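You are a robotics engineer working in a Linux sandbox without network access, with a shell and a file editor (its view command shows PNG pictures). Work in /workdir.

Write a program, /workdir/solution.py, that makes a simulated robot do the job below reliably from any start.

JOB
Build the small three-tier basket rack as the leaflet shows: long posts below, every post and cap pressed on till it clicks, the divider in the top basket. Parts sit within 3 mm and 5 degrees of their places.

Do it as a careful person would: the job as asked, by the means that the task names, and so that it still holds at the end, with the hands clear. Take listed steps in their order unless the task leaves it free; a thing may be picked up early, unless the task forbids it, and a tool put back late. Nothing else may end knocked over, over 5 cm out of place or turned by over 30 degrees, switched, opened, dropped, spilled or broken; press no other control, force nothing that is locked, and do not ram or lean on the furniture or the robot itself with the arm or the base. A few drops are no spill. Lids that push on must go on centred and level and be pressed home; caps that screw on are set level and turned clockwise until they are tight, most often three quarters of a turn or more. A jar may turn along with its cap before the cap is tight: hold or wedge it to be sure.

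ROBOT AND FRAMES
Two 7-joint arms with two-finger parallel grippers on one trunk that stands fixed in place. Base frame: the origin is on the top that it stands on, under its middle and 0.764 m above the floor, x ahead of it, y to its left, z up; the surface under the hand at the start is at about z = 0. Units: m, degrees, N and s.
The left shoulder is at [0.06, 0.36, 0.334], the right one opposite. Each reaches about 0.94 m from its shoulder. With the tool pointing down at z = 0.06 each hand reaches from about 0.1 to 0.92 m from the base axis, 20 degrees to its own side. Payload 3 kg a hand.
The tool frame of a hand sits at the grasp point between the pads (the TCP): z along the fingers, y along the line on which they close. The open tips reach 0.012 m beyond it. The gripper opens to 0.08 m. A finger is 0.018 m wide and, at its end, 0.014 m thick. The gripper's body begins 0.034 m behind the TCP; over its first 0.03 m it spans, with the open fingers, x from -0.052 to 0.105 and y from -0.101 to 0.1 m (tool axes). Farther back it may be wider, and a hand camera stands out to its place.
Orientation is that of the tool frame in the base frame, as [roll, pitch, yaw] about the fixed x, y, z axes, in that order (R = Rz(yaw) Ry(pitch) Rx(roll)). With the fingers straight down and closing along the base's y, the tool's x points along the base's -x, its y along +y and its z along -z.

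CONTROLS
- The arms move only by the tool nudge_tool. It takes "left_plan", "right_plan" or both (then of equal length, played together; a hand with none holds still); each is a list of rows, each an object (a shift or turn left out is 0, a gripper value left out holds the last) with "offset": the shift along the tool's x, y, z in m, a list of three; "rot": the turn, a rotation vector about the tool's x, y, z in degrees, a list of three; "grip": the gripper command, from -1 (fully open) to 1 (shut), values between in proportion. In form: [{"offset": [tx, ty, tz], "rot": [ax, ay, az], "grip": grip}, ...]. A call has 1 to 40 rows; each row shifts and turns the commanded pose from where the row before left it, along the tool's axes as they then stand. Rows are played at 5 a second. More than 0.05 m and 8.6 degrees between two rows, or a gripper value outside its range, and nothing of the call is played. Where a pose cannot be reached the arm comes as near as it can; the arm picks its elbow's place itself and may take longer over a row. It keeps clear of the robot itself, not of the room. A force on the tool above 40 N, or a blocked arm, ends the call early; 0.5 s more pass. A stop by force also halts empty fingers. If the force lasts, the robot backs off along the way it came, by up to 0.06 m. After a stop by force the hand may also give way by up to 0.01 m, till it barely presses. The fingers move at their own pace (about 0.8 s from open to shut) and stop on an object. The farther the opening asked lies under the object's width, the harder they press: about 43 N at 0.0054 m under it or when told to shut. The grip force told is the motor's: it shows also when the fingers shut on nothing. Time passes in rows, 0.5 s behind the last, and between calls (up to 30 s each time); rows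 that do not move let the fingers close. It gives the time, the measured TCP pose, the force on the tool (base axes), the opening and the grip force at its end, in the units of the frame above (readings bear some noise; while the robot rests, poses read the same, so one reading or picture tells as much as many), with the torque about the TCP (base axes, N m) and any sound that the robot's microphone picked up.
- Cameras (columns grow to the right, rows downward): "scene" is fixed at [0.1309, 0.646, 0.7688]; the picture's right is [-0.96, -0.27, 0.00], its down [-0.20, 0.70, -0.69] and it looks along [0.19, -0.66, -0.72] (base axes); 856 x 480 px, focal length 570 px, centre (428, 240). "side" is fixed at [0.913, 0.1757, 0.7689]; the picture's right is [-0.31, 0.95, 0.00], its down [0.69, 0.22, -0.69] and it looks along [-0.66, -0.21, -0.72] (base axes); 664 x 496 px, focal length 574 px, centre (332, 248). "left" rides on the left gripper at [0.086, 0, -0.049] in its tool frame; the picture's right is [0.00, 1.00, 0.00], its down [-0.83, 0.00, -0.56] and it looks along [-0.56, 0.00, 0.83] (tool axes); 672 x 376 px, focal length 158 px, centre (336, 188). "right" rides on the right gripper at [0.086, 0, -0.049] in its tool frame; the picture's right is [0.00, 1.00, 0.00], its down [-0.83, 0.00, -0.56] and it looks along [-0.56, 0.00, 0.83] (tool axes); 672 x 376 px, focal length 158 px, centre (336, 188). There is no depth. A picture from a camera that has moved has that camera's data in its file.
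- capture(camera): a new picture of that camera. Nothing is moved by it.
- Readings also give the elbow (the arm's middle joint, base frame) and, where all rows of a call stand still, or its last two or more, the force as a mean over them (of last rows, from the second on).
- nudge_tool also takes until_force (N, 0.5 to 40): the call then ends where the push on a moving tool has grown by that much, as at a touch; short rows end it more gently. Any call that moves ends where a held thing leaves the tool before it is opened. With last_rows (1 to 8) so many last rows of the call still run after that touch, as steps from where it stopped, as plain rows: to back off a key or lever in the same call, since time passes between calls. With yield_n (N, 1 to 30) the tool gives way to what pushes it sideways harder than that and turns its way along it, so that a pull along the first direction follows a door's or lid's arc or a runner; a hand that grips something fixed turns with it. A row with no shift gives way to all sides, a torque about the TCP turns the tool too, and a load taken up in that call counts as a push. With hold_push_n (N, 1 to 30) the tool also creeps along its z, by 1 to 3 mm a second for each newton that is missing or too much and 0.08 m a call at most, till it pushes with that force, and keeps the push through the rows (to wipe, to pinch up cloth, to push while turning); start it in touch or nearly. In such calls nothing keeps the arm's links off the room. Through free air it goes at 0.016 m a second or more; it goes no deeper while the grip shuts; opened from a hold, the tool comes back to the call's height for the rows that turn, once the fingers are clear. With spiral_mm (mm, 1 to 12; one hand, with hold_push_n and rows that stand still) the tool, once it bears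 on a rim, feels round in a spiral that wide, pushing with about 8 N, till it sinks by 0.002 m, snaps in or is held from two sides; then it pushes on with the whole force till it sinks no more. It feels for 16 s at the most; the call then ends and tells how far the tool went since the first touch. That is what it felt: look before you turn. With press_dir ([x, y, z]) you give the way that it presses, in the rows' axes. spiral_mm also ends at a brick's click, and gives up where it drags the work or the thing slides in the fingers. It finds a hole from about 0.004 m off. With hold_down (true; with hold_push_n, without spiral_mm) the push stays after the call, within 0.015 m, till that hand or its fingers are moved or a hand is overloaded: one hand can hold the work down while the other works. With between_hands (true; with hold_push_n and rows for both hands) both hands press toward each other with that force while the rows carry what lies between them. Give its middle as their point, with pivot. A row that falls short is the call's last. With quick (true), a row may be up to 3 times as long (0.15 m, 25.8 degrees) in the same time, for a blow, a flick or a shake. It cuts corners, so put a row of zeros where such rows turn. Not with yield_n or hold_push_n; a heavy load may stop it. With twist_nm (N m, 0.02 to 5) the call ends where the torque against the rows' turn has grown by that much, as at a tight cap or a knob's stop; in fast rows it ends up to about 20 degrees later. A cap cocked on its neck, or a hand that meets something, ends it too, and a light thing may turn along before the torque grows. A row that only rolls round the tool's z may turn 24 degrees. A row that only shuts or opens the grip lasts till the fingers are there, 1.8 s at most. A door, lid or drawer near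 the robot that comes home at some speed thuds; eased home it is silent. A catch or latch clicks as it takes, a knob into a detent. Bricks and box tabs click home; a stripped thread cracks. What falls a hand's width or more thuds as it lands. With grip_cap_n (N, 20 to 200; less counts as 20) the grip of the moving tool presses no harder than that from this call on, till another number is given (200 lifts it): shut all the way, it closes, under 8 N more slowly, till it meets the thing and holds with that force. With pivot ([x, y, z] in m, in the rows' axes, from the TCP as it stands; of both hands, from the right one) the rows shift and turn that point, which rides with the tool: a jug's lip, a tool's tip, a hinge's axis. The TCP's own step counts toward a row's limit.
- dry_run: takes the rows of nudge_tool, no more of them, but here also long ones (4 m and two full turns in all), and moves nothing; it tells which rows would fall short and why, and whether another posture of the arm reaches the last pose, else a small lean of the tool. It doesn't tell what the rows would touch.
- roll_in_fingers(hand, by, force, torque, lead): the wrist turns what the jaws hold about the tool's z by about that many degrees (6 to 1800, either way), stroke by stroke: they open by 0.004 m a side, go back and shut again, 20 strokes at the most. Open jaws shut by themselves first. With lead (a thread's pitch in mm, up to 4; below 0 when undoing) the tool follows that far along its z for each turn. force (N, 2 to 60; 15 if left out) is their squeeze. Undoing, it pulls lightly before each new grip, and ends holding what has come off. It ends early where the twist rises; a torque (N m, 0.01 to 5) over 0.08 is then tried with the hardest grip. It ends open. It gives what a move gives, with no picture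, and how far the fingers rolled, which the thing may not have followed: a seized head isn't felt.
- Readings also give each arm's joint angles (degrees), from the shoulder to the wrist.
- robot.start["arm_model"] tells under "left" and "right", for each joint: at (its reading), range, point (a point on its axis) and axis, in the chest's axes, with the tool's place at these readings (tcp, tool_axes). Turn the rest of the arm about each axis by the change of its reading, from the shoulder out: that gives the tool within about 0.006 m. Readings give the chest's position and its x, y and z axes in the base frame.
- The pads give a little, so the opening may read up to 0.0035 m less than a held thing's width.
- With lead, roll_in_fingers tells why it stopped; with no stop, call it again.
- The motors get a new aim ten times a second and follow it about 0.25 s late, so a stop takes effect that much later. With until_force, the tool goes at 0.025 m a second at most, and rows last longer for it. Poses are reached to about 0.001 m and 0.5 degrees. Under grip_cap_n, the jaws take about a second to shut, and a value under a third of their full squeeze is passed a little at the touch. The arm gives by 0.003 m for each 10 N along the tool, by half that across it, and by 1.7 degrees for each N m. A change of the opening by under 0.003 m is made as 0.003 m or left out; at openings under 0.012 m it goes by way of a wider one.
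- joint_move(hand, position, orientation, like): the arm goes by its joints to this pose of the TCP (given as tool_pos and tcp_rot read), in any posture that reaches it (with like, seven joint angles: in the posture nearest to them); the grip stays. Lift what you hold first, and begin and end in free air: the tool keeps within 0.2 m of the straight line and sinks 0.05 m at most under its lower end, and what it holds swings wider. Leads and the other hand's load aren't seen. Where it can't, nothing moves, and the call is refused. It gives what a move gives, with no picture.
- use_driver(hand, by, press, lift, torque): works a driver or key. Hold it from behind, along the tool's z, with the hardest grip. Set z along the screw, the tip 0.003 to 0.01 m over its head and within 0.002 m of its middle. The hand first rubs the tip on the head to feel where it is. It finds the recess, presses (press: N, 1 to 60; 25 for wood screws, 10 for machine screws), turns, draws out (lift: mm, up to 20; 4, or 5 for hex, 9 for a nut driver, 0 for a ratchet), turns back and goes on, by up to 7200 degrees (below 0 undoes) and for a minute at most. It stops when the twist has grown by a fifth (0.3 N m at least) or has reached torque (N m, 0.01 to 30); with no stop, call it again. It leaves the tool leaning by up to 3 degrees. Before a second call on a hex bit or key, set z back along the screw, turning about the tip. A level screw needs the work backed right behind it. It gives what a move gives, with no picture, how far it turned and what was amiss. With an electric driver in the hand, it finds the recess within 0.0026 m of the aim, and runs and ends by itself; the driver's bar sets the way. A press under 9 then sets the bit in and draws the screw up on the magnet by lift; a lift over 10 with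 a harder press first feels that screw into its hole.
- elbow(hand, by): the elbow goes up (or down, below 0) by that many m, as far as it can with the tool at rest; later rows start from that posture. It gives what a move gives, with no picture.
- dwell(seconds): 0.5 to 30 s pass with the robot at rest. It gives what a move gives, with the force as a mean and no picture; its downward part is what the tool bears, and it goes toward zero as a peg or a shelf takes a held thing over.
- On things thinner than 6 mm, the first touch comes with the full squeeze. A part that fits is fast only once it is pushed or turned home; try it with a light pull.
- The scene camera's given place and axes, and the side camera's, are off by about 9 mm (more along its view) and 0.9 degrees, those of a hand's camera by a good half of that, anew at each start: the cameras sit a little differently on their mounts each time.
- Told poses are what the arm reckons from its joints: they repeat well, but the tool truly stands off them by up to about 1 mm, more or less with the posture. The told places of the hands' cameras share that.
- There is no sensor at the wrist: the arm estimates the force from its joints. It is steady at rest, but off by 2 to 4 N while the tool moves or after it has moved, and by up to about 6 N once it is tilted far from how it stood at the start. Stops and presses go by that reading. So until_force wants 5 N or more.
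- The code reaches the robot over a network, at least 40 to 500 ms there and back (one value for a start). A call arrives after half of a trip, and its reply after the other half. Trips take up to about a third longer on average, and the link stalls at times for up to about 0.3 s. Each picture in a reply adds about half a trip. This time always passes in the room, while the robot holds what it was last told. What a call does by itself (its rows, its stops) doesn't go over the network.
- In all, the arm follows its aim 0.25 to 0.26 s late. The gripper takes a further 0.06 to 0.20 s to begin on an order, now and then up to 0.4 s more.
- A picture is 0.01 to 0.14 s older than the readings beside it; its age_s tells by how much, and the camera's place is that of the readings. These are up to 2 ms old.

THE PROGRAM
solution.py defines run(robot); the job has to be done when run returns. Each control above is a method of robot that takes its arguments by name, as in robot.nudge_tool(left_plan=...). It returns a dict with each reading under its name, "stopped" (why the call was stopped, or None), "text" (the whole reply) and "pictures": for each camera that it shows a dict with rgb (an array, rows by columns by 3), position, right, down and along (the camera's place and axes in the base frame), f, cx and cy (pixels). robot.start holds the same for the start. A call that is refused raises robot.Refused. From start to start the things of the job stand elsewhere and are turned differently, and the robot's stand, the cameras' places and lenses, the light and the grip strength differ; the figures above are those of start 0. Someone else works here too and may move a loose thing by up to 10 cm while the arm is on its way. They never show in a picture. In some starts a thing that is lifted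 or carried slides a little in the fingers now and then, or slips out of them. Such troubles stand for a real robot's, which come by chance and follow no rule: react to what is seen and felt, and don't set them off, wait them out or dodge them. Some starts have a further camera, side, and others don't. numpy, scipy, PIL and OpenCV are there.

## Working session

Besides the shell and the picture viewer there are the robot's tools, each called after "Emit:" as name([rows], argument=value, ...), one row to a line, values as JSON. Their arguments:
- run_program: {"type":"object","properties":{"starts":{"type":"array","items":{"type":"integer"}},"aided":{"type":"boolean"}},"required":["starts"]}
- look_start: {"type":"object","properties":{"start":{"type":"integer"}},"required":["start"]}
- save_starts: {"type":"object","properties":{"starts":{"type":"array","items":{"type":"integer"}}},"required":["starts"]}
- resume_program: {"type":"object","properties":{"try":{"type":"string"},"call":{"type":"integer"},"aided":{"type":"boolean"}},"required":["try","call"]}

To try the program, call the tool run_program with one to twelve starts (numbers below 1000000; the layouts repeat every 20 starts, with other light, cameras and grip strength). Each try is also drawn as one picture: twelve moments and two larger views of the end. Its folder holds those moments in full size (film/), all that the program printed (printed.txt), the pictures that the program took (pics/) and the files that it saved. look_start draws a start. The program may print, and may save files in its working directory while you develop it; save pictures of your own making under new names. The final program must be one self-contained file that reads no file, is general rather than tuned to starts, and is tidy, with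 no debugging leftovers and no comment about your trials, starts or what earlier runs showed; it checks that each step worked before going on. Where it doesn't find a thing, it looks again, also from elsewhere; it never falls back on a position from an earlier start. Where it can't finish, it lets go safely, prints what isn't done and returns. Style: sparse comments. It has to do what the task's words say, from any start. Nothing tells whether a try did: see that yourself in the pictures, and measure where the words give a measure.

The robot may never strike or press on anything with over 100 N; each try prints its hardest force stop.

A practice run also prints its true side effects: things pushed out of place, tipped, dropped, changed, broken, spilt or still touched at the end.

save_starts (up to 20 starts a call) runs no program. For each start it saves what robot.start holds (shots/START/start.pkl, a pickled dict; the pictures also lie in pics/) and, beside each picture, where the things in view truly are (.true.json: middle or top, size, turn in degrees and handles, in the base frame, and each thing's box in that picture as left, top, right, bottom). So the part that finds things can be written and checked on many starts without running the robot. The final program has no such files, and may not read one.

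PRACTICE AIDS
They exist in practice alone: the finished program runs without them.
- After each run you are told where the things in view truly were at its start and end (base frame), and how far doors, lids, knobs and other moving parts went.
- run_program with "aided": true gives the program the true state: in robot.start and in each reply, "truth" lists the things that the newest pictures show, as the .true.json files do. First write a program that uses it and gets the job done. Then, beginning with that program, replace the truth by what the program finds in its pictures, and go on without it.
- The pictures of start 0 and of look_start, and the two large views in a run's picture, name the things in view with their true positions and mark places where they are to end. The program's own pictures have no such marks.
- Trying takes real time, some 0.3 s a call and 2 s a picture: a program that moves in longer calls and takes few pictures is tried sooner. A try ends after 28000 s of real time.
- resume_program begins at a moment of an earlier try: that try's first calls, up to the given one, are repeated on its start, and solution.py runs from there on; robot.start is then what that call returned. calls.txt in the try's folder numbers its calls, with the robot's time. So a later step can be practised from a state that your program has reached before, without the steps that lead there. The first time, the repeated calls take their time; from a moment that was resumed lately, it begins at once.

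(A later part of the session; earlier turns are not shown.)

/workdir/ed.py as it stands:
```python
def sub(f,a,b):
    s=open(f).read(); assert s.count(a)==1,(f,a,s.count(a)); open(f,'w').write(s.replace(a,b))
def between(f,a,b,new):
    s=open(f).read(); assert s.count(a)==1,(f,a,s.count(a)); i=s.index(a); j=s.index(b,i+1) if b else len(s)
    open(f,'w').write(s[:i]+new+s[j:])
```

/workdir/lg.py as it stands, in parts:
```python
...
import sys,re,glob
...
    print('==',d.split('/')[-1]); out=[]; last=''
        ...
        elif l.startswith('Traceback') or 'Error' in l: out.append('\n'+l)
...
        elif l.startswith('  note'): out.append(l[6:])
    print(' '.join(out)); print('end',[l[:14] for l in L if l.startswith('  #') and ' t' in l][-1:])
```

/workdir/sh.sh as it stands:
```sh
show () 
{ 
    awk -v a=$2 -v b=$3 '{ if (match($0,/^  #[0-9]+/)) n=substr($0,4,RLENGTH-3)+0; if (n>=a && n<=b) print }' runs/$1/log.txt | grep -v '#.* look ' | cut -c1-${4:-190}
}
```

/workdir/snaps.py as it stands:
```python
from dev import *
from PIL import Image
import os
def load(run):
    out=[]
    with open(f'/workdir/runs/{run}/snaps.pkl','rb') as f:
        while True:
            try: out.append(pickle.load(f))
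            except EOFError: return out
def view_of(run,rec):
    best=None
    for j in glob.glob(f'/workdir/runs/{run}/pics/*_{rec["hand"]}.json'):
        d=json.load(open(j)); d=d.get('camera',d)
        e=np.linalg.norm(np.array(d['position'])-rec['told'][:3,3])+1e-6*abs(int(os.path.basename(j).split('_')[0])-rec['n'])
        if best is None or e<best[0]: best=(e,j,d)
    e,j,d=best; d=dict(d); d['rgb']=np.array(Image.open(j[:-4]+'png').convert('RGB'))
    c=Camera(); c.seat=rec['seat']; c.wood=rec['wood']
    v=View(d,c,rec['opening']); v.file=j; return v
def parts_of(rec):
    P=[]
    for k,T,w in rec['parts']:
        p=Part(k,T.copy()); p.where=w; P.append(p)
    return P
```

Emit:
run_program(starts=[0,1,2,3,4,5,6,7,8,9,10,11], aided=true)

```text
start 0: the program ran to its end; ended at 613 s after 453 calls; force stops 0; side effects: rack short2 is still touched; picture: runs/016_start0/film.png
truly, at the start (base frame, m): small footed basket middle [0.31, 0.02, 0.041], turned -90.0 degrees; small basket middle [0.41, 0.265, 0.032], turned -90.0 degrees; small basket middle [0.41, -0.225, 0.032], turned -90.0 degrees; basket divider middle [0.45, -0.04, 0.035], turned -90.0 degrees; long post middle [0.26, 0.185, 0.06], turned -90.0 degrees; long post middle [0.26, 0.235, 0.06], turned -90.0 degrees; long post middle [0.26, 0.285, 0.06], turned -90.0 degrees; long post middle [0.26, 0.335, 0.06], turned -90.0 degrees; short post middle [0.26, -0.145, 0.05], turned -90.0 degrees; short post middle [0.26, -0.195, 0.05], turned -90.0 degrees; short post middle [0.26, -0.245, 0.05], turned -90.0 degrees; short post middle [0.26, -0.295, 0.05], turned -90.0 degrees; post cap middle [0.43, -0.087, 0.02], turned 64.0 degrees; post cap middle [0.505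, 0.167, 0.02], turned 63.0 degrees; post cap middle [0.479, 0.107, 0.02], turned -170.0 degrees; post cap middle [0.306, 0.217, 0.02], turned -78.0 degrees
truly, at the end (base frame, m): small footed basket middle [0.311, 0.021, 0.041], turned -88.0 degrees; small basket middle [0.311, 0.022, 0.127], turned 92.0 degrees; small basket middle [0.41, -0.225, 0.032], turned -90.0 degrees; basket divider middle [0.45, -0.04, 0.035], turned -90.0 degrees; long post middle [0.368, -0.064, 0.111], turned -99.0 degrees; long post middle [0.363, 0.11, 0.111], turned -18.0 degrees; long post middle [0.253, 0.107, 0.111], turned 163.0 degrees; long post middle [0.258, -0.067, 0.111], turned -170.0 degrees; short post middle [0.26, -0.145, 0.05], turned -90.0 degrees; short post middle [0.368, -0.064, 0.192], turned 142.0 degrees; short post middle [0.399, 0.619, 0.484], turned 63.0 degrees; short post middle [0.26, -0.295, 0.05], turned -90.0 degrees; post cap middle [0.399, 0.282, 0.02], turned 154.0 degrees; post cap middle [0.439, 0.26, 0.02], turned -7.0 degrees; post cap middle [0.478, 0.239, 0.02], turned -150.0 degrees; post cap middle [0.306, 0.217, 0.02], turned -78.0 degrees
Looking again: the basket is not in the fingers.
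Looking again: the left hand met something.
Looking again: the left hand met something.
Looking again: the left hand met something.
Looking again: the left hand met something.
cpu 46 calls 453

start 1: the program ran to its end; ended at 442 s after 364 calls; force stops 0; side effects: rack long3 is still touched; picture: runs/016_start1/film.png
truly, at the start (base frame, m): small footed basket middle [0.307, -0.055, 0.041], turned -90.0 degrees; small basket middle [0.408, 0.19, 0.032], turned -90.0 degrees; small basket middle [0.399, -0.316, 0.032], turned -125.0 degrees; basket divider middle [0.446, -0.116, 0.035], turned -90.0 degrees; long post middle [0.258, 0.111, 0.06], turned -90.0 degrees; long post middle [0.258, 0.161, 0.06], turned -90.0 degrees; long post middle [0.259, 0.211, 0.06], turned -90.0 degrees; long post middle [0.259, 0.261, 0.06], turned -90.0 degrees; short post middle [0.256, -0.219, 0.05], turned -90.0 degrees; short post middle [0.255, -0.269, 0.05], turned -90.0 degrees; short post middle [0.255, -0.319, 0.05], turned -90.0 degrees; short post middle [0.254, -0.369, 0.05], turned -90.0 degrees; post cap middle [0.422, 0.045, 0.02], turned -90.0 degrees; post cap middle [0.467, 0.056, 0.02], turned 171.0 degrees; post cap middle [0.482, -0.066, 0.02], turned -48.0 degrees; post cap middle [0.511, 0.078, 0.02], turned -65.0 degrees
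truly, at the end (base frame, m): small footed basket middle [0.304, -0.057, 0.041], turned -91.0 degrees; small basket middle [0.408, 0.19, 0.032], turned -90.0 degrees; small basket middle [0.399, -0.316, 0.032], turned -125.0 degrees; basket divider middle [0.446, -0.116, 0.035], turned -90.0 degrees; long post middle [0.36, 0.029, 0.112], turned -31.0 degrees; long post middle [0.25, 0.03, 0.112], turned 164.0 degrees; long post middle [0.358, -0.145, 0.112], turned -103.0 degrees; long post middle [0.405, -0.621, 0.478], turned 117.0 degrees; short post middle [0.256, -0.219, 0.05], turned -90.0 degrees; short post middle [0.255, -0.269, 0.05], turned -90.0 degrees; short post middle [0.255, -0.319, 0.05], turned -90.0 degrees; short post middle [0.254, -0.369, 0.05], turned -90.0 degrees; post cap middle [0.422, 0.045, 0.02], turned -90.0 degrees; post cap middle [0.467, 0.056, 0.02], turned 171.0 degrees; post cap middle [0.482, -0.066, 0.02], turned -48.0 degrees; post cap middle [0.511, 0.078, 0.02], turned -65.0 degrees
Looking again: the long post does not go on.
Looking again: the long post does not go on.
Looking again: no free way for the right arm.
Looking again: no free way for the right arm.
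cpu 40 calls 364

start 2: the program ran to its end; ended at 869 s after 582 calls; force stops 0; side effects: none; picture: runs/016_start2/film.png
truly, at the start (base frame, m): small footed basket middle [0.302, 0.019, 0.041], turned -92.0 degrees; small basket middle [0.408, 0.262, 0.032], turned -92.0 degrees; small basket middle [0.436, -0.24, 0.032], turned 11.0 degrees; basket divider middle [0.44, -0.044, 0.035], turned -92.0 degrees; long post middle [0.256, 0.186, 0.06], turned -92.0 degrees; long post middle [0.258, 0.236, 0.06], turned -92.0 degrees; long post middle [0.259, 0.286, 0.06], turned -92.0 degrees; long post middle [0.26, 0.336, 0.06], turned -92.0 degrees; short post middle [0.247, -0.144, 0.05], turned -92.0 degrees; short post middle [0.246, -0.194, 0.05], turned -92.0 degrees; short post middle [0.244, -0.244, 0.05], turned -92.0 degrees; short post middle [0.243, -0.294, 0.05], turned -92.0 degrees; post cap middle [0.296, 0.181, 0.02], turned -32.0 degrees; post cap middle [0.41, -0.096, 0.02], turned 139.0 degrees; post cap middle [0.414, 0.038, 0.02], turned -11.0 degrees; post cap middle [0.471, -0.103, 0.02], turned -71.0 degrees
truly, at the end (base frame, m): small footed basket middle [0.313, 0.015, 0.041], turned -97.0 degrees; small basket middle [0.312, 0.015, 0.127], turned -97.0 degrees; small basket middle [0.435, -0.141, 0.032], turned -166.0 degrees; basket divider middle [0.44, -0.045, 0.035], turned -92.0 degrees; long post middle [0.357, -0.078, 0.111], turned -109.0 degrees; long post middle [0.377, 0.095, 0.111], turned -25.0 degrees; long post middle [0.268, 0.108, 0.111], turned 162.0 degrees; long post middle [0.248, -0.065, 0.111], turned -177.0 degrees; short post middle [0.248, -0.065, 0.192], turned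 151.0 degrees; short post middle [0.357, -0.078, 0.192], turned 131.0 degrees; short post middle [0.377, 0.095, 0.192], turned -78.0 degrees; short post middle [0.268, 0.108, 0.192], turned -17.0 degrees; post cap middle [0.298, 0.224, 0.018], turned -1.0 degrees; post cap middle [0.42, 0.258, 0.02], turned 159.0 degrees; post cap middle [0.459, 0.261, 0.02], turned 179.0 degrees; post cap middle [0.479, 0.221, 0.02], turned -70.0 degrees
Looking again: right arm: stopped in row 9 (right hand): the held thing left the tool; the commanded pose is now the measured one.
Looking again: the basket is not in the fingers.
Looking again: the rack is no longer where it was.
Looking again: the rack is not to be found.
Looking again: right arm: stopped in row 6 (right hand): the held thing left the tool; the commanded pose is now the measured one.
cpu 70 calls 582

start 3: the program ran to its end; ended at 411 s after 224 calls; force stops 0; side effects: none; picture: runs/016_start3/film.png
truly, at the start (base frame, m): small footed basket middle [0.31, 0.02, 0.041], turned -90.0 degrees; small basket middle [0.41, 0.265, 0.032], turned -90.0 degrees; small basket middle [0.41, -0.225, 0.032], turned -90.0 degrees; basket divider middle [0.45, -0.04, 0.035], turned -90.0 degrees; long post middle [0.26, 0.185, 0.06], turned -90.0 degrees; long post middle [0.26, 0.235, 0.06], turned -90.0 degrees; long post middle [0.26, 0.285, 0.06], turned -90.0 degrees; long post middle [0.26, 0.335, 0.06], turned -90.0 degrees; short post middle [0.26, -0.145, 0.05], turned -90.0 degrees; short post middle [0.26, -0.195, 0.05], turned -90.0 degrees; short post middle [0.26, -0.245, 0.05], turned -90.0 degrees; short post middle [0.26, -0.295, 0.05], turned -90.0 degrees; post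 cap middle [0.507, 0.124, 0.02], turned 13.0 degrees; post cap middle [0.423, -0.068, 0.02], turned 142.0 degrees; post cap middle [0.467, 0.091, 0.02], turned -14.0 degrees; post cap middle [0.468, 0.008, 0.02], turned -126.0 degrees
truly, at the end (base frame, m): small footed basket middle [0.31, 0.021, 0.041], turned -90.0 degrees; small basket middle [0.41, 0.265, 0.032], turned -90.0 degrees; small basket middle [0.41, -0.225, 0.032], turned -90.0 degrees; basket divider middle [0.45, -0.04, 0.035], turned -90.0 degrees; long post middle [0.365, -0.066, 0.112], turned -93.0 degrees; long post middle [0.365, 0.108, 0.112], turned -23.0 degrees; long post middle [0.255, 0.108, 0.112], turned 159.0 degrees; long post middle [0.26, 0.335, 0.06], turned -90.0 degrees; short post middle [0.26, -0.145, 0.05], turned -90.0 degrees; short post middle [0.26, -0.195, 0.05], turned -90.0 degrees; short post middle [0.26, -0.245, 0.05], turned -90.0 degrees; short post middle [0.26, -0.295, 0.05], turned -90.0 degrees; post cap middle [0.507, 0.124, 0.02], turned 13.0 degrees; post cap middle [0.458, -0.084, 0.02], turned 3.0 degrees; post cap middle [0.467, 0.091, 0.02], turned -14.0 degrees; post cap middle [0.468, 0.008, 0.02], turned -126.0 degrees
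Looking again: no free way for the right arm.
Looking again: no free way for the right arm.
Looking again: no free way for the right arm.
Looking again: no free way for the right arm.
cpu 38 calls 224

start 4: the program ran to its end; ended at 1021 s after 687 calls; force stops 0; side effects: none; picture: runs/016_start4/film.png
truly, at the start (base frame, m): small footed basket middle [0.31, 0.02, 0.041], turned -90.0 degrees; small basket middle [0.436, 0.28, 0.032], turned -95.0 degrees; small basket middle [0.41, -0.225, 0.032], turned -90.0 degrees; basket divider middle [0.45, -0.04, 0.035], turned -90.0 degrees; long post middle [0.26, 0.185, 0.06], turned -90.0 degrees; long post middle [0.26, 0.235, 0.06], turned -90.0 degrees; long post middle [0.26, 0.285, 0.06], turned -90.0 degrees; long post middle [0.26, 0.335, 0.06], turned -90.0 degrees; short post middle [0.26, -0.145, 0.05], turned -90.0 degrees; short post middle [0.26, -0.195, 0.05], turned -90.0 degrees; short post middle [0.26, -0.245, 0.05], turned -90.0 degrees; short post middle [0.26, -0.295, 0.05], turned -90.0 degrees; post cap middle [0.405, 0.005, 0.02], turned -78.0 degrees; post cap middle [0.51, 0.0, 0.02], turned -149.0 degrees; post cap middle [0.497, 0.141, 0.02], turned -22.0 degrees; post cap middle [0.43, 0.041, 0.02], turned 108.0 degrees
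truly, at the end (base frame, m): small footed basket middle [0.308, 0.021, 0.041], turned -91.0 degrees; small basket middle [0.308, 0.021, 0.127], turned -91.0 degrees; small basket middle [0.308, 0.022, 0.198], turned 89.0 degrees; basket divider middle [0.307, 0.022, 0.204], turned -91.0 degrees; long post middle [0.362, -0.067, 0.111], turned -105.0 degrees; long post middle [0.364, 0.107, 0.111], turned -44.0 degrees; long post middle [0.254, 0.109, 0.111], turned 161.0 degrees; long post middle [0.252, -0.065, 0.111], turned -166.0 degrees; short post middle [0.252, -0.065, 0.192], turned 160.0 degrees; short post middle [0.362, -0.067, 0.192], turned -152.0 degrees; short post middle [0.364, 0.107, 0.192], turned -80.0 degrees; short post middle [0.254, 0.109, 0.192], turned -22.0 degrees; post cap middle [0.362, -0.067, 0.232], turned -99.0 degrees; post cap middle [0.254, 0.109, 0.232], turned -171.0 degrees; post cap middle [0.252, -0.065, 0.232], turned -13.0 degrees; post cap middle [0.364, 0.107, 0.232], turned 97.0 degrees
cpu 67 calls 687

start 5: the program ran to its end; ended at 697 s after 389 calls; force stops 0; side effects: none; picture: runs/016_start5/film.png
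truly, at the start (base frame, m): small footed basket middle [0.31, 0.02, 0.041], turned -90.0 degrees; small basket middle [0.419, 0.281, 0.032], turned 95.0 degrees; small basket middle [0.41, -0.225, 0.032], turned -90.0 degrees; basket divider middle [0.45, -0.04, 0.035], turned -90.0 degrees; long post middle [0.26, 0.185, 0.06], turned -90.0 degrees; long post middle [0.26, 0.235, 0.06], turned -90.0 degrees; long post middle [0.26, 0.285, 0.06], turned -90.0 degrees; long post middle [0.26, 0.335, 0.06], turned -90.0 degrees; short post middle [0.26, -0.145, 0.05], turned -90.0 degrees; short post middle [0.26, -0.195, 0.05], turned -90.0 degrees; short post middle [0.26, -0.245, 0.05], turned -90.0 degrees; short post middle [0.26, -0.295, 0.05], turned -90.0 degrees; post cap middle [0.311, 0.235, 0.02], turned 39.0 degrees; post cap middle [0.441, -0.067, 0.02], turned 63.0 degrees; post cap middle [0.471, 0.021, 0.02], turned 8.0 degrees; post cap middle [0.425, 0.016, 0.02], turned 135.0 degrees
truly, at the end (base frame, m): small footed basket middle [0.31, 0.021, 0.041], turned -91.0 degrees; small basket middle [0.419, 0.281, 0.032], turned 95.0 degrees; small basket middle [0.41, -0.225, 0.032], turned -90.0 degrees; basket divider middle [0.45, -0.04, 0.035], turned -90.0 degrees; long post middle [0.364, -0.066, 0.112], turned -100.0 degrees; long post middle [0.366, 0.107, 0.112], turned -19.0 degrees; long post middle [0.256, 0.109, 0.112], turned 159.0 degrees; long post middle [0.26, 0.335, 0.06], turned -90.0 degrees; short post middle [0.26, -0.145, 0.05], turned -90.0 degrees; short post middle [0.26, -0.195, 0.05], turned -90.0 degrees; short post middle [0.26, -0.245, 0.05], turned -90.0 degrees; short post middle [0.26, -0.295, 0.05],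 turned -90.0 degrees; post cap middle [0.311, 0.235, 0.02], turned 39.0 degrees; post cap middle [0.302, -0.22, 0.02], turned 133.0 degrees; post cap middle [0.471, 0.021, 0.02], turned 8.0 degrees; post cap middle [0.221, -0.241, 0.02], turned -23.0 degrees
Looking again: no long post is within reach.
Looking again: no long post is within reach.
Looking again: no free way for the right arm.
Looking again: the rack is not to be found.
Looking again: no free way for the right arm.
Looking again: no free way for the right arm.
cpu 80 calls 389

start 6: the program ran to its end; ended at 408 s after 300 calls; force stops 0; side effects: none; picture: runs/016_start6/film.png
truly, at the start (base frame, m): small footed basket middle [0.31, 0.02, 0.041], turned -90.0 degrees; small basket middle [0.41, 0.265, 0.032], turned -90.0 degrees; small basket middle [0.41, -0.225, 0.032], turned -90.0 degrees; basket divider middle [0.45, -0.04, 0.035], turned -90.0 degrees; long post middle [0.26, 0.185, 0.06], turned -90.0 degrees; long post middle [0.26, 0.235, 0.06], turned -90.0 degrees; long post middle [0.26, 0.285, 0.06], turned -90.0 degrees; long post middle [0.26, 0.335, 0.06], turned -90.0 degrees; short post middle [0.26, -0.145, 0.05], turned -90.0 degrees; short post middle [0.26, -0.195, 0.05], turned -90.0 degrees; short post middle [0.26, -0.245, 0.05], turned -90.0 degrees; short post middle [0.26, -0.295, 0.05], turned -90.0 degrees; post cap middle [0.407, 0.025, 0.02], turned 58.0 degrees; post cap middle [0.476, -0.073, 0.02], turned -106.0 degrees; post cap middle [0.513, 0.177, 0.02], turned -164.0 degrees; post cap middle [0.494, 0.03, 0.02], turned 109.0 degrees
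truly, at the end (base frame, m): small footed basket middle [0.247, 0.032, 0.041], turned -89.0 degrees; small basket middle [0.41, 0.265, 0.032], turned -90.0 degrees; small basket middle [0.41, -0.225, 0.032], turned -90.0 degrees; basket divider middle [0.45, -0.04, 0.035], turned -90.0 degrees; long post middle [0.301, 0.12, 0.112], turned -17.0 degrees; long post middle [0.191, 0.119, 0.112], turned -131.0 degrees; long post middle [0.304, -0.054, 0.112], turned -99.0 degrees; long post middle [0.26, 0.335, 0.06], turned -90.0 degrees; short post middle [0.26, -0.145, 0.05], turned -90.0 degrees; short post middle [0.26, -0.195, 0.05], turned -90.0 degrees; short post middle [0.26, -0.245, 0.05], turned -90.0 degrees; short post middle [0.26, -0.295, 0.05], turned -90.0 degrees; post cap middle [0.481, 0.12, 0.02], turned 29.0 degrees; post cap middle [0.476, -0.073, 0.02], turned -106.0 degrees; post cap middle [0.513, 0.177, 0.02], turned -164.0 degrees; post cap middle [0.461, 0.079, 0.02], turned -21.0 degrees
Looking again: the rack is no longer where it was.
Looking again: no free way for the right arm.
Looking again: no free way for the right arm.
Looking again: no free way for the right arm.
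Looking again: no free way for the right arm.
Looking again: no free way for the right arm.
Looking again: no free way for the right arm.
cpu 41 calls 300

start 7: the program ran to its end; ended at 1197 s after 767 calls; force stops 0; side effects: none; picture: runs/016_start7/film.png
truly, at the start (base frame, m): small footed basket middle [0.306, -0.061, 0.041], turned -90.0 degrees; small basket middle [0.404, 0.184, 0.032], turned -90.0 degrees; small basket middle [0.408, -0.305, 0.032], turned -90.0 degrees; basket divider middle [0.446, -0.12, 0.035], turned -90.0 degrees; long post middle [0.254, 0.103, 0.06], turned -90.0 degrees; long post middle [0.254, 0.153, 0.06], turned -90.0 degrees; long post middle [0.253, 0.203, 0.06], turned -90.0 degrees; long post middle [0.253, 0.253, 0.06], turned -90.0 degrees; short post middle [0.257, -0.227, 0.05], turned -90.0 degrees; short post middle [0.258, -0.277, 0.05], turned -90.0 degrees; short post middle [0.258, -0.327, 0.05], turned -90.0 degrees; short post middle [0.258, -0.377, 0.05], turned -90.0 degrees; post cap middle [0.433, 0.023, 0.02], turned 144.0 degrees; post cap middle [0.296, -0.232, 0.02], turned 119.0 degrees; post cap middle [0.401, -0.078, 0.02], turned 133.0 degrees; post cap middle [0.45, -0.147, 0.02], turned -135.0 degrees
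truly, at the end (base frame, m): small footed basket middle [0.301, -0.067, 0.041], turned -91.0 degrees; small basket middle [0.302, -0.067, 0.127], turned 88.0 degrees; small basket middle [0.302, -0.067, 0.198], turned -91.0 degrees; basket divider middle [0.446, -0.12, 0.035], turned -90.0 degrees; long post middle [0.359, 0.019, 0.111], turned -29.0 degrees; long post middle [0.249, 0.021, 0.111], turned -175.0 degrees; long post middle [0.354, -0.155, 0.111], turned -103.0 degrees; long post middle [0.244, -0.153, 0.111], turned -171.0 degrees; short post middle [0.244, -0.153, 0.192], turned 129.0 degrees; short post middle [0.359, 0.019, 0.192], turned -72.0 degrees; short post middle [0.354, -0.155, 0.192], turned -152.0 degrees; short post middle [0.249, 0.021, 0.192], turned 65.0 degrees; post cap middle [0.359, 0.019, 0.232], turned 152.0 degrees; post cap middle [0.244, -0.153, 0.232], turned -43.0 degrees; post cap middle [0.354, -0.155, 0.232], turned 102.0 degrees; post cap middle [0.249, 0.021, 0.232], turned -24.0 degrees
Looking again: right arm: stopped in row 5 (right hand): the held thing left the tool; the commanded pose is now the measured one.
Looking again: no free way for the left arm.
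Looking again: the basket is no longer where it was.
Looking again: the left hand met something.
Looking again: the left hand met something.
Looking again: the left hand met something.
Looking again: the left hand met something.
cpu 86 calls 767

start 8: the program ran to its end; ended at 1058 s after 770 calls; force stops 0; side effects: none; picture: runs/016_start8/film.png
truly, at the start (base frame, m): small footed basket middle [0.31, 0.02, 0.041], turned -90.0 degrees; small basket middle [0.41, 0.265, 0.032], turned -90.0 degrees; small basket middle [0.41, -0.225, 0.032], turned -90.0 degrees; basket divider middle [0.45, -0.04, 0.035], turned -90.0 degrees; long post middle [0.26, 0.185, 0.06], turned -90.0 degrees; long post middle [0.26, 0.235, 0.06], turned -90.0 degrees; long post middle [0.26, 0.285, 0.06], turned -90.0 degrees; long post middle [0.26, 0.335, 0.06], turned -90.0 degrees; short post middle [0.26, -0.145, 0.05], turned -90.0 degrees; short post middle [0.26, -0.195, 0.05], turned -90.0 degrees; short post middle [0.26, -0.245, 0.05], turned -90.0 degrees; short post middle [0.26, -0.295, 0.05], turned -90.0 degrees; post cap middle [0.421, 0.01, 0.02], turned -173.0 degrees; post cap middle [0.413, -0.086, 0.02], turned 104.0 degrees; post cap middle [0.472, 0.047, 0.02], turned 26.0 degrees; post cap middle [0.489, -0.092, 0.02], turned 108.0 degrees
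truly, at the end (base frame, m): small footed basket middle [0.309, 0.018, 0.041], turned -90.0 degrees; small basket middle [0.309, 0.018, 0.127], turned -90.0 degrees; small basket middle [0.309, 0.018, 0.198], turned 90.0 degrees; basket divider middle [0.308, 0.018, 0.204], turned -90.0 degrees; long post middle [0.364, -0.069, 0.111], turned -97.0 degrees; long post middle [0.364, 0.105, 0.111], turned -21.0 degrees; long post middle [0.254, 0.105, 0.111], turned 162.0 degrees; long post middle [0.254, -0.069, 0.111], turned -173.0 degrees; short post middle [0.254, -0.069, 0.192], turned 151.0 degrees; short post middle [0.364, -0.069, 0.192], turned -150.0 degrees; short post middle [0.364, 0.105, 0.192], turned -70.0 degrees; short post middle [0.254, 0.105, 0.192], turned -19.0 degrees; post cap middle [0.254, -0.069, 0.232], turned -42.0 degrees; post cap middle [0.364, 0.105, 0.232], turned -136.0 degrees; post cap middle [0.254, 0.105, 0.232], turned 96.0 degrees; post cap middle [0.364, -0.069, 0.232], turned -31.0 degrees
Looking again: no free way for the right arm.
Looking again: the left hand met something.
Looking again: the left hand met something.
Looking again: the left hand met something.
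cpu 91 calls 770

start 9: the program ran to its end; ended at 585 s after 370 calls; force stops 0; side effects: rack basket0 is still touched; picture: runs/016_start9/film.png
truly, at the start (base frame, m): small footed basket middle [0.31, 0.02, 0.041], turned -90.0 degrees; small basket middle [0.41, 0.265, 0.032], turned -90.0 degrees; small basket middle [0.422, -0.245, 0.032], turned 12.0 degrees; basket divider middle [0.45, -0.04, 0.035], turned -90.0 degrees; long post middle [0.26, 0.185, 0.06], turned -90.0 degrees; long post middle [0.26, 0.235, 0.06], turned -90.0 degrees; long post middle [0.26, 0.285, 0.06], turned -90.0 degrees; long post middle [0.26, 0.335, 0.06], turned -90.0 degrees; short post middle [0.26, -0.145, 0.05], turned -90.0 degrees; short post middle [0.26, -0.195, 0.05], turned -90.0 degrees; short post middle [0.26, -0.245, 0.05], turned -90.0 degrees; short post middle [0.26, -0.295, 0.05], turned -90.0 degrees; post cap middle [0.439, -0.079, 0.02], turned -120.0 degrees; post cap middle [0.333, -0.106, 0.02], turned 122.0 degrees; post cap middle [0.449, 0.103, 0.02], turned 158.0 degrees; post cap middle [0.3, 0.179, 0.02], turned 54.0 degrees
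truly, at the end (base frame, m): small footed basket middle [0.307, 0.019, 0.041], turned -89.0 degrees; small basket middle [0.369, -0.672, 0.464], turned 150.0 degrees; small basket middle [0.422, -0.245, 0.032], turned 12.0 degrees; basket divider middle [0.45, -0.04, 0.035], turned -90.0 degrees; long post middle [0.363, -0.068, 0.111], turned -96.0 degrees; long post middle [0.361, 0.106, 0.111], turned -21.0 degrees; long post middle [0.251, 0.105, 0.111], turned 161.0 degrees; long post middle [0.253, -0.069, 0.111], turned -176.0 degrees; short post middle [0.26, -0.145, 0.05], turned -90.0 degrees; short post middle [0.26, -0.195, 0.05], turned -90.0 degrees; short post middle [0.26, -0.245, 0.05], turned -90.0 degrees; short post middle [0.26, -0.295, 0.05], turned -90.0 degrees; post cap middle [0.439, -0.079, 0.02], turned -120.0 degrees; post cap middle [0.22, -0.22, 0.02], turned 42.0 degrees; post cap middle [0.449, 0.103, 0.02], turned 158.0 degrees; post cap middle [0.3, 0.179, 0.02], turned 54.0 degrees
Looking again: the rack is no longer where it was.
Looking again: the rack is no longer where it was.
Looking again: the rack is no longer where it was.
Looking again: the rack is no longer where it was.
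cpu 49 calls 370

start 10: the program ran to its end; ended at 843 s after 651 calls; force stops 0; side effects: none; picture: runs/016_start10/film.png
truly, at the start (base frame, m): small footed basket middle [0.31, 0.02, 0.041], turned -90.0 degrees; small basket middle [0.41, 0.265, 0.032], turned -90.0 degrees; small basket middle [0.406, -0.21, 0.032], turned 81.0 degrees; basket divider middle [0.45, -0.04, 0.035], turned -90.0 degrees; long post middle [0.26, 0.185, 0.06], turned -90.0 degrees; long post middle [0.26, 0.235, 0.06], turned -90.0 degrees; long post middle [0.26, 0.285, 0.06], turned -90.0 degrees; long post middle [0.26, 0.335, 0.06], turned -90.0 degrees; short post middle [0.26, -0.145, 0.05], turned -90.0 degrees; short post middle [0.26, -0.195, 0.05], turned -90.0 degrees; short post middle [0.26, -0.245, 0.05], turned -90.0 degrees; short post middle [0.26, -0.295, 0.05], turned -90.0 degrees; post cap middle [0.316, 0.186, 0.02], turned 22.0 degrees; post cap middle [0.43, 0.027, 0.02], turned -103.0 degrees; post cap middle [0.509, 0.216, 0.02], turned -29.0 degrees; post cap middle [0.472, 0.101, 0.02], turned -141.0 degrees
truly, at the end (base frame, m): small footed basket middle [0.312, 0.021, 0.041], turned -92.0 degrees; small basket middle [0.311, 0.021, 0.127], turned -92.0 degrees; small basket middle [0.312, 0.02, 0.198], turned 88.0 degrees; basket divider middle [0.313, 0.02, 0.204], turned 88.0 degrees; long post middle [0.364, -0.068, 0.111], turned -101.0 degrees; long post middle [0.37, 0.105, 0.111], turned -25.0 degrees; long post middle [0.26, 0.11, 0.111], turned 154.0 degrees; long post middle [0.254, -0.064, 0.111], turned -163.0 degrees; short post middle [0.254, -0.064, 0.192], turned 158.0 degrees; short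 post middle [0.37, 0.105, 0.192], turned -142.0 degrees; short post middle [0.364, -0.068, 0.192], turned -151.0 degrees; short post middle [0.26, 0.11, 0.192], turned -22.0 degrees; post cap middle [0.26, 0.11, 0.232], turned 160.0 degrees; post cap middle [0.364, -0.068, 0.232], turned 165.0 degrees; post cap middle [0.254, -0.064, 0.232], turned -21.0 degrees; post cap middle [0.37, 0.105, 0.232], turned 137.0 degrees
cpu 54 calls 651

start 11: the program ran to its end; ended at 1114 s after 783 calls; force stops 0; side effects: none; picture: runs/016_start11/film.png
truly, at the start (base frame, m): small footed basket middle [0.312, 0.027, 0.041], turned -90.0 degrees; small basket middle [0.419, 0.304, 0.032], turned 2.0 degrees; small basket middle [0.411, -0.218, 0.032], turned -90.0 degrees; basket divider middle [0.452, -0.033, 0.035], turned -90.0 degrees; long post middle [0.262, 0.192, 0.06], turned -90.0 degrees; long post middle [0.263, 0.242, 0.06], turned -90.0 degrees; long post middle [0.263, 0.292, 0.06], turned -90.0 degrees; long post middle [0.263, 0.342, 0.06], turned -90.0 degrees; short post middle [0.261, -0.138, 0.05], turned -90.0 degrees; short post middle [0.261, -0.188, 0.05], turned -90.0 degrees; short post middle [0.261, -0.238, 0.05], turned -90.0 degrees; short post middle [0.261, -0.288, 0.05], turned -90.0 degrees; post cap middle [0.307, -0.114, 0.02], turned -85.0 degrees; post cap middle [0.412, 0.041, 0.02], turned -104.0 degrees; post cap middle [0.46, -0.071, 0.02], turned -137.0 degrees; post cap middle [0.476, 0.094, 0.02], turned 136.0 degrees
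truly, at the end (base frame, m): small footed basket middle [0.309, 0.026, 0.041], turned -89.0 degrees; small basket middle [0.309, 0.025, 0.127], turned 91.0 degrees; small basket middle [0.309, 0.026, 0.198], turned -89.0 degrees; basket divider middle [0.309, 0.026, 0.204], turned -89.0 degrees; long post middle [0.366, -0.06, 0.111], turned -95.0 degrees; long post middle [0.362, 0.114, 0.111], turned -23.0 degrees; long post middle [0.252, 0.111, 0.111], turned 164.0 degrees; long post middle [0.256, -0.063, 0.111], turned -171.0 degrees; short post middle [0.256, -0.063, 0.192], turned 160.0 degrees; short post middle [0.366, -0.06, 0.192], turned 152.0 degrees; short post middle [0.362, 0.114, 0.192], turned -69.0 degrees; short post middle [0.252, 0.111, 0.192], turned -19.0 degrees; post cap middle [0.256, -0.063, 0.232], turned -114.0 degrees; post cap middle [0.252, 0.112, 0.232], turned -13.0 degrees; post cap middle [0.362, 0.114, 0.232], turned -166.0 degrees; post cap middle [0.366, -0.06, 0.232], turned -13.0 degrees
Looking again: the cap is no longer where it was.
Looking again: the left hand met something.
Looking again: the left hand met something.
Looking again: the left hand met something.
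Looking again: the left hand met something.
cpu 100 calls 783
```

```bash
cd /workdir && python3 - <<'E'
from ed import *
sub('lg.py',"        elif l.startswith('  note'): out.append(l[6:])","        elif l.startswith('  note dry'): out.append('d')\n        elif l.startswith('  note'): out.append(l[6:])")
sub('lg.py',"for d in sorted(glob.glob(f'/workdir/runs/{sys.argv[1]}*')):","for d in [f'/workdir/runs/{sys.argv[1]}_start{s}' for s in sys.argv[2:]] or sorted(glob.glob(f'/workdir/runs/{sys.argv[1]}*')):")
E
python3 lg.py 016 0 1 3 5 6 | cut -c1-200
```

```text
== 016_start0
upd missing [] 
#63 take long post R c1.6 s s ok 
#89 take long post R c2.0 s s ok 
#109 take long post R c2.5 s s ok 
#135 take long post R c3.2 s s ok 
#163 press_pair *snap *snap 
#190 press_pair *snap *snap 
#217 take basket R c2.5 [#228 stopped in row 3 (right hand): the held thing left the tool; the commanded pose is now the] 
#232 TROUBLE in sight: the basket is not in the fingers 
#232 TROUBLE in mount: the basket is not in the fingers upd missing [] 
#241 take basket R c2.8 s s s ok [ 0.1 -0.  -0.   0.   0.1 -0.1] share 0.84 
#265 take cap L c0.5 stand 
#285 take cap L c1.5 stand 
#302 take cap R c2.8 stand 
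#321 take short post L c2.6 s s *snap ok 
#358 take short post L c2.5 s s 
#388 TROUBLE in mount: the left hand met something upd missing [] s 
#412 TROUBLE in mount: the left hand met something upd missing [] s 
#430 TROUBLE in mount: the left hand met something upd missing [] s 
#449 TROUBLE in mount: the left hand met something
end ['  #453 t613 le']
== 016_start1
upd missing ['cap'] 
#66 take long post R c1.6 s s ok 
#92 take long post R c2.2 s s ok 
#114 take long post R c2.7 s s ok 
#143 take long post R c4.0 s s s s s s s s s 
#229 TROUBLE in mount: the long post does not go on upd missing ['cap'] s s s s s s s s s s s s s 
#318 TROUBLE in mount: the long post does not go on upd missing ['cap'] d d d d d d d d d d 
#327 TROUBLE in mount: no free way for the right arm upd missing ['cap'] d d d d d d d d d d 
#351 TROUBLE in mount: no free way for the right arm
end ['  #364 t442 r3']
== 016_start3
upd missing [] 
#63 take cap L c3.4 stand 
#83 take long post R c1.9 s s ok 
#107 take long post R c2.0 s s ok 
#133 take long post R c2.5 s s ok 
#158 take long post R c3.2 d d d 
#158 TROUBLE in take: no free way for the right arm upd missing [] 
#173 take long post R c3.2 d d d d d d d d d d d d d d 
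#173 TROUBLE in take: no free way for the right arm upd missing [] 
#197 take long post R c3.3 d d d d d d d d d d d d d d 
#197 TROUBLE in take: no free way for the right arm upd missing [] 
#221 take long post R c3.5 
#221 TROUBLE in take: no free way for the right arm
end ['  #224 t411 r3']
== 016_start5
upd missing ['long post', 'long post', 'long post', 'cap'] 
#66 take cap L c1.6 stand 
#87 take cap L c2.6 stand 
#105 take long post R c1.9 s s ok upd missing ['long post', 'long post', 'cap'] upd missing ['long post', 'long post', 'long post', 'cap'] upd missing [] 
#210 take long post R c2.4 s s ok 
#235 take long post R c2.6 s s ok 
#263 take long post R c3.2 d d d 
#263 TROUBLE in take: no free way for the right arm 
#278 TROUBLE in update: the rack is not to be found upd missing ['short post'] upd missing [] 
#347 take long post R c3.6 d d d d d d d d d d d d d d 
#351 TROUBLE in take: no free way for the right arm upd missing [] 
#374 take long post R c3.3 d d d d d d d d d d d d 
#374 TROUBLE in take: no free way for the right arm
end ['  #389 t697 r3']
== 016_start6
upd missing [] 
#66 take cap L c1.1 stand 
#87 take cap L c1.6 stand 
#104 take long post R c2.0 s 
#118 TROUBLE in mount: the rack is no longer where it was upd missing [] s s ok 
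#143 take long post R c2.1 d d d d d d d d d d d d d 
#152 TROUBLE in mount: no free way for the right arm upd missing [] s[-0.7, -0.5, 1.8, 0.4, -0.6, 0.0] s ok 
#190 take long post R c2.4 d d d d d 
#190 TROUBLE in take: no free way for the right arm upd missing [] 
#205 take long post R c2.9 s s ok 
#229 take long post R c3.3 d d d d d d d d d d d d 
#229 TROUBLE in take: no free way for the right arm upd missing [] 
#253 take long post R c3.3 d d d d d d d d d d d d 
#253 TROUBLE in take: no free way for the right arm upd missing [] 
#275 take long post R c3.4 d d d d d d d d d d d d 
#275 TROUBLE in take: no free way for the right arm upd missing [] 
#297 take long post R c3.5 
#297 TROUBLE in take: no free way for the right arm
end ['  #300 t408 r3']
```

```bash
cd /workdir && . ./sh.sh; ls runs/016_start3 | head; grep -n dry_run runs/016_start3/calls.txt | sed -n '28,30p' | cut -c1-300; show 016_start3 152 175 200 | awk '!s[$0]++' | head -40; echo; show 016_start0 378 390 200; python3 lg.py 016 2 7 9 | cut -c1-200
```

```text
calls.txt
film
film.png
log.txt
pics
printed.txt
snaps.pkl
solution.py
160:160 318.8 s dry_run
161:161 319.2 s dry_run
162:162 319.7 s dry_run
  #152 t304 r1 [255.3 108.1 148.4] F[0.  0.1 0.2] w15.1   
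  #153 t308 r14 [255.7 108.  140.1] F[1.3 1.2 2.8] w15.1 u6  
  sight hold change [-0.   0.1  0.1 -0.1 -0.1 -0. ] rack [309.5  20.4  59.9] 89.5 lean 0.2 share held 0.78 rack 0.83
  #155 t312 r6 [255.4 109.2 134.9] F[2.5 0.7 1.3] w15.1 u5  stopped in row 6 (right hand): the force on the tool changed by as much as was asked; the commanded pose now lies on the row's line, as far 
let_go 
  #156 t313 r1 [255.6 108.4 135.1] F[1.  0.6 2.8] w15.1   
  #157 t314 r1 [255.6 108.  134.6] F[ 0.4  1.9 -0.4] w32.0   
  #158 t317 r6 [255.2 107.7 198.3] F[ 1.5  1.7 -0.8] w32.0   
  mounted long post clicked False off [-0.5 -0.1  3.5  0.1 -1.   0. ] share 0.65 rack [309.9  21.   59.7] 90.1
take long post [259.5 335.1  60.3] right cost 3.2 yaw 140 pitch 0
  note dry-short [260. 335. 137.] 412.0
  note dry-short [260. 335. 137.] 437.0
  note dry-short [260. 335. 137.] 462.0
TROUBLE in take: no free way for the right arm
back_off 
  #163 t322 r4 [255.4 108.1 238.2] F[ 1.3 -1.   0. ] w32.0   
  #165 t325 r8 [316.1 108.2 179.9] F[0.1 0.9 2.2] w79.9   
  #168 t331 r18 [316.  108.1 219.4] F[ 0.  -0.7  1.5] w79.9  [  7  11  55 129 -12  46 -20] 
  #171 t337 r18 [316.4 108.9 179.4] F[2.3 2.6 1.6] w79.9  [  -6   28   69  128  -37   47 -123] 
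  #172 t338 relbow [316.2 108.6 179.5] F[1.1 1.2 0.7] w79.9  [  12   16   49  130  -18   41 -136] 
  #173 t340 r2 [316.2 107.7 180.2] F[ 2.1  2.6 -0.4] w79.9   
update 
  parts [('basket', [410, -225, 32], 0), ('basket', [410, 265, 32], 0), ('divider', [449, -39, 36], 0), ('short post', [260, -144, 51], 0), ('short post', [260, -195, 51], 0), ('short post', [261, -24
take long post [259.5 334.   60.4] right cost 3.2 yaw 170 pitch 0
  note dry-short [260. 334. 137.] 180.0
  note dry-short [260. 334. 137.] 187.0
  note dry-short [260. 334. 137.] 212.0
  note dry-short [260. 334. 137.] 237.0
  note dry-short [260. 334. 137.] 262.0
  note dry-short [260. 334. 137.] 287.0
  note dry-short [260. 334. 137.] 312.0
  note dry-short [260. 334. 137.] 337.0
  note dry-short [260. 334. 137.] 362.0
  note dry-short [260. 334. 137.] 387.0
  note dry-short [260. 334. 137.] 412.0
  note dry-short [260. 334. 137.] 437.0
  note dry-short [260. 334. 137.] 462.0

  #378 t516 l1 [363.7 107.3 219.1] F[-2.  -1.9  0.8] w14.8   
  #379 t516 l1 [363.  106.1 219.1] F[-1.1  0.3  0.9] w14.8   
  #380 t519 l14 [363.2 105.9 217.7] F[-0.5  1.3  0.7] w14.8 u6  stopped in row 8 (left hand): the force on the tool changed by as much as was asked; the commanded pose now lies on the row's line, as f
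  #381 t520 l5 [363.2 105.9 238.4] F[-1.1 -0.2 -2.2] w14.8   
  sight hold change [ 1.5 -0.  -1.3 -0.1  1.6 -0. ] rack [309.9  22.   59. ] 90.7 lean 0.5 share held 0.62 rack 0.71
  #383 t521 l1 [363.5 107.4 223.9] F[-0.6 -1.6  1.2] w14.8   
  #384 t522 l1 [363.8 106.1 218.8] F[-0.9  0.9  4. ] w14.8   
  #385 t523 l1 [364.3 106.7 218.8] F[-0.7  0.   5.7] w14.8   
  #386 t524 l1 [363.6 106.9 218.9] F[-1.  -0.8  7.5] w14.8   
  #387 t524 l1 [363.6 106.9 218.9] F[-1.1 -0.8  7.6] w14.8   
  #388 t525 l1 [363.7 107.1 218.9] F[-1.1  1.   9.3] w14.8   
TROUBLE in mount: the left hand met something
back_off 
  #389 t526 l4 [363.4 108.  254.4] F[-0.6  0.3 -1.3] w14.8   
== 016_start2
upd missing [] 
#65 take long post R c1.6 s s ok 
#91 take long post R c2.0 s s ok 
#112 take long post R c2.5 s s ok 
#135 take long post R c3.3 s s ok 
#164 press_pair *snap *snap 
#190 press_pair *snap *snap 
#217 take basket R c2.6 s s s ok [-0.  -0.  -0.   0.  -0.1 -0. ] share 0.83 
#248 take cap R c0.9 stand *thud [#260 stopped in row 9 (right hand): the held thing left the tool; the commanded pose is now the] 
#260 TROUBLE in stand: right arm: stopped in row 9 (right hand): the held thing left the tool; the commanded pose is now the measured one upd missing [] 
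#269 take cap R c1.9 stand 
#286 take cap L c2.1 stand 
#305 take cap R c2.6 stand 
#325 take short post L c2.5 s s *snap ok 
#360 take short post L c2.5 s s *snap ok 
#393 take short post L c2.6 s[2.3, -0.0, -1.3, 0.0, 2.5, 0.0] s *snap ok 
#418 take short post L c3.5 s s s *snap ok 
#466 take basket R c4.6 [#477 stopped in row 3 (right hand): the held thing left the tool; the commanded pose is now the] 
#481 TROUBLE in sight: the basket is not in the fingers 
#481 TROUBLE in mount: the basket is not in the fingers upd missing [] 
#491 take basket R c3.6 s s s s s s s 
#546 TROUBLE in mount: the rack is no longer where it was 
#563 TROUBLE in update: the rack is not to be found upd missing [] [#580 stopped in row 6 (right hand): the held thing left the tool; the commanded pose is now the] 
#580 TROUBLE in mount: right arm: stopped in row 6 (right hand): the held thing left the tool; the commanded pose is now the measured one
end ['  #582 t868 r3']
== 016_start7
upd missing [] 
#66 take cap L c1.7 stand 
#88 take cap L c5.0 stand 
#105 take long post R c2.0 s s ok 
#138 take long post R c2.2 *thud [#150 stopped in row 5 (right hand): the held thing left the tool; the commanded pose is now the] 
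#150 TROUBLE in mount: right arm: stopped in row 5 (right hand): the held thing left the tool; the commanded pose is now the measured one upd missing [] 
#159 take long post R c2.2 s[1.2, -0.6, -1.6, 0.4, 0.8, -0.0] s ok 
#179 take long post R c2.8 s s ok 
#199 take long post R c4.1 s s ok 
#225 press_pair *snap *snap 
#255 press_pair *snap *snap 
#285 take basket R c3.1 s[0.4, 1.7, 1.3, -0.2, 0.1, 0.1] s s ok [ 0. -0. -0.  0.  0. -0.] share 0.91 
#314 take cap L c0.7 stand 
#336 take cap L c1.1 stand 
#355 take short post L c2.0 s s s *snap ok 
#401 take short post L c2.7 s s[-0.7, 0.0, 1.6, 0.0, -1.0, -0.0] *snap ok 
#434 take short post L c2.6 s s *snap ok 
#463 take short post L c2.9 
#463 TROUBLE in take: no free way for the left arm upd missing [] 
#473 take short post L c2.9 s s *snap ok 
#510 take basket L c2.7 
#514 TROUBLE in take: the basket is no longer where it was upd missing [] 
#526 take basket L c4.2 s s s ok [ 0.1  0.  -0.1 -0.   0.  -0. ] share 0.79 
#550 take cap L c3.1 s s *snap ok 
#577 take cap L c3.5 s s *snap ok 
#611 take cap L c3.9 s s s s *snap ok 
#655 take cap L c4.5 s s s *snap ok 
#697 take divider L c2.4 [#705 stopped in row 1 (left hand): the arm was blocked (forearm on something outside);] 
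#705 TROUBLE in take: the left hand met something upd missing [] 
#714 take divider L c3.8 [#722 stopped in row 1 (left hand): the arm was blocked (forearm on something outside);] 
#722 TROUBLE in take: the left hand met something upd missing [] 
#733 take divider L c4.2 [#745 stopped in row 1 (left hand): the arm was blocked (forearm on something outside);] 
#745 TROUBLE in take: the left hand met something upd missing [] 
#754 take divider L c5.2 [#763 stopped in row 1 (left hand): the arm was blocked (forearm on something outside);] 
#763 TROUBLE in take: the left hand met something
end ['  #767 t1197 l']
== 016_start9
upd missing [] 
#65 take cap L c2.3 stand 
#87 take long post R c2.0 s s ok 
#116 take long post R c2.0 s s ok 
#139 take long post R c2.5 s s ok 
#162 take long post R c3.2 s s ok 
#190 press_pair *snap *snap 
#218 press_pair *snap *snap 
#242 take basket R c2.5 s s s 
#269 TROUBLE in mount: the rack is no longer where it was upd missing [] s s 
#285 TROUBLE in mount: the rack is no longer where it was upd missing [] s s s s s s 
#331 TROUBLE in mount: the rack is no longer where it was upd missing [] s s s s s 
#367 TROUBLE in mount: the rack is no longer where it was
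end ['  #370 t585 r2']
```

```bash
cd /workdir && . ./sh.sh; python3 - <<'E'
from snaps import *
for i,r in enumerate(load('016_start3')):
    if 150<r['calls']<175: print(i,r['tag'],r['calls'])
E
show 016_start0 358 380 170 | cut -c1-170; echo; show 016_start9 242 270 150
```

```text
17 sight 154
18 let_go 158
19 mount 159
20 take trouble 162
21 back_off 163
22 update 174
  #358 t494 l6 [365.1 -65.3 268.7] F[-1.2  1.  -0.7] w31.9   
  mounted short post clicked True off [ 0.  -0.2  0.5 -0.3 -0.4  0. ] share 0.51 rack [310.7  22.   59.6] 90.8
take short post [ 260.6 -245.1   50.5] left cost 2.5 yaw -120 pitch 0
  #361 t498 l11 [ 260.8 -245.8  162.8] F[-1.6  1.1  0.1] w31.9  [ 41  32  33 106 -23  48 -34] 
  #362 t499 l3 [ 259.9 -246.3  117.6] F[-1.3  1.1  1. ] w31.9   
  #364 t500 l1 [ 260.8 -243.9  109.9] F[-1.6 -0.3  1.2] w31.9   
  #365 t501 l1 [ 260.  -245.3  109.4] F[-0.6  1.   2. ] w31.9   
  #366 t504 l12 [ 259.7 -245.7   63.7] F[-0.7 -0.4  0.2] w31.9 u9  
  #367 t505 l1 [ 259.6 -245.6   63.8] F[-0.9 -0.3  0.3] w14.8   
  #368 t506 l3 [ 259.6 -245.2   93.9] F[-0.2 -0.2  0.3] w14.8   
mount 
  #370 t510 l16 [361.6 109.6 231.7] F[-0.6 -0.2 -0.1] w14.8  [ 18 -20  23 155  11  44 -77] 
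  sight hold change [ 1.3 -0.1 -0.5  0.1  1.2 -0. ] rack [309.9  21.7  58.7] 90.7 lean 0.6 share held 0.52 rack 0.76
  #372 t511 l1 [363.  106.  226.3] F[-1.2  0.7  1.1] w14.8   
  #373 t512 l1 [363.9 106.3 218.8] F[-0.1  1.1  2.2] w14.8   
  #374 t513 l1 [362.6 107.  218.8] F[ 0.1 -0.2  0.7] w14.8   
  #375 t513 l1 [363.9 106.2 218.5] F[-1.   0.9 -0.8] w14.8   
  #376 t514 l1 [362.8 105.9 219. ] F[-1.   1.3  2.4] w14.8   
  #377 t515 l1 [363.6 107.3 219. ] F[-1.9 -1.9  0.8] w14.8   
  #378 t516 l1 [363.7 107.3 219.1] F[-2.  -1.9  0.8] w14.8   
  #379 t516 l1 [363.  106.1 219.1] F[-1.1  0.3  0.9] w14.8   
  #380 t519 l14 [363.2 105.9 217.7] F[-0.5  1.3  0.7] w14.8 u6  stopped in row 8 (left hand): the force on the tool changed by as much as was asked; the commanded pose no

  #242 t405 r3 [255.6 -68.9 199. ] F[0.2 1.  0.9] w0.0   
take basket [409.6 265.5  32. ] right cost 2.5 yaw 90 pitch -0
  #245 t411 l22 [400.4 620.8 500.6] F[1.9 1.2 2. ] w0.0  [-13 -25 -19 118  -8  86   0] 
  #247 t415 r13 [346.8 264.2 139.7] F[-1.6 -0.2 -0.5] w30.0  [ 48  38  22  97 -31  48  -3] 
  #248 t416 r3 [347.3 264.4  79. ] F[-1.  -0.8  0.7] w30.0   
  #250 t418 r1 [346.6 265.1  71.3] F[-1.2 -1.2  2.6] w30.0   
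  #251 t420 r4 [346.5 265.4  55.5] F[ 0.1 -0.8  1.3] w30.0 u9  
  #252 t421 r1 [346.4 265.4  55.5] F[-1.1  0.1  2.5] w8.5   
  #253 t422 r3 [346.7 265.2  85.5] F[-1.5 -0.1  0.7] w8.5   
mount 
  #255 t426 r14 [246.1  19.5 246.1] F[-2.8  1.4  0.2] w8.5  [ 40 -18  26 151  -2  41 -23] 
  #256 t427 r2 [246.1  19.8 223. ] F[-1.2  1.9 -0.6] w8.5   
  sight hold change [-0.4 -0.4 -0.1  0.1  0.1 -0. ] rack [306.7  21.8  60.1] 90.7 lean 0.0 share held 0.89 rack 0.92
  #258 t429 r2 [242.6  20.6 189.6] F[-1.3 -0.3  0.6] w8.5   
  sight hold change [-0.2 -0.   0.3  0.2  0.   0. ] rack [303.7  22.5  60.1] 90.8 lean 0.0 share held 0.87 rack 0.93
  #260 t430 r1 [239.4  21.  185. ] F[ 0.7 -0.2  1.6] w8.5   
  #261 t432 r1 [240.5  21.7 178.4] F[-1.   0.9  0.9] w8.5   
  #262 t432 r1 [239.4  21.1 179.1] F[-1.   0.1 -0.8] w8.5   
  #263 t433 r1 [239.5  21.1 178.9] F[-1.1  0.1 -0.7] w8.5   
  #264 t434 r1 [240.6  21.7 178.7] F[-0.7 -1.2  1.1] w8.5   
  #265 t435 r1 [239.9  20.6 178.5] F[0.6 0.  0.6] w8.5   
  #266 t436 r1 [239.9  20.5 178.5] F[0.4 0.3 0.9] w8.5   
  #267 t437 r1 [239.7  21.2 178. ] F[0.2 1.1 0.9] w8.5   
  #268 t440 r14 [239.9  21.5 176.6] F[-0.3 -0.1  1.9] w8.5 u6  stopped in row 8 (right hand): the force on the tool changed by as much as was asked; t
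  #269 t441 r5 [239.7  21.  196.4] F[-1.3 -1.  -0.6] w8.5   
  sight hold change [ 0.  -0.1 -0.4  0.2 -0.1  0. ] rack [303.7  22.5  60. ] 90.8 lean 0.0 share held 0.87 rack 0.00
TROUBLE in mount: the rack is no longer where it was
back_off 
```

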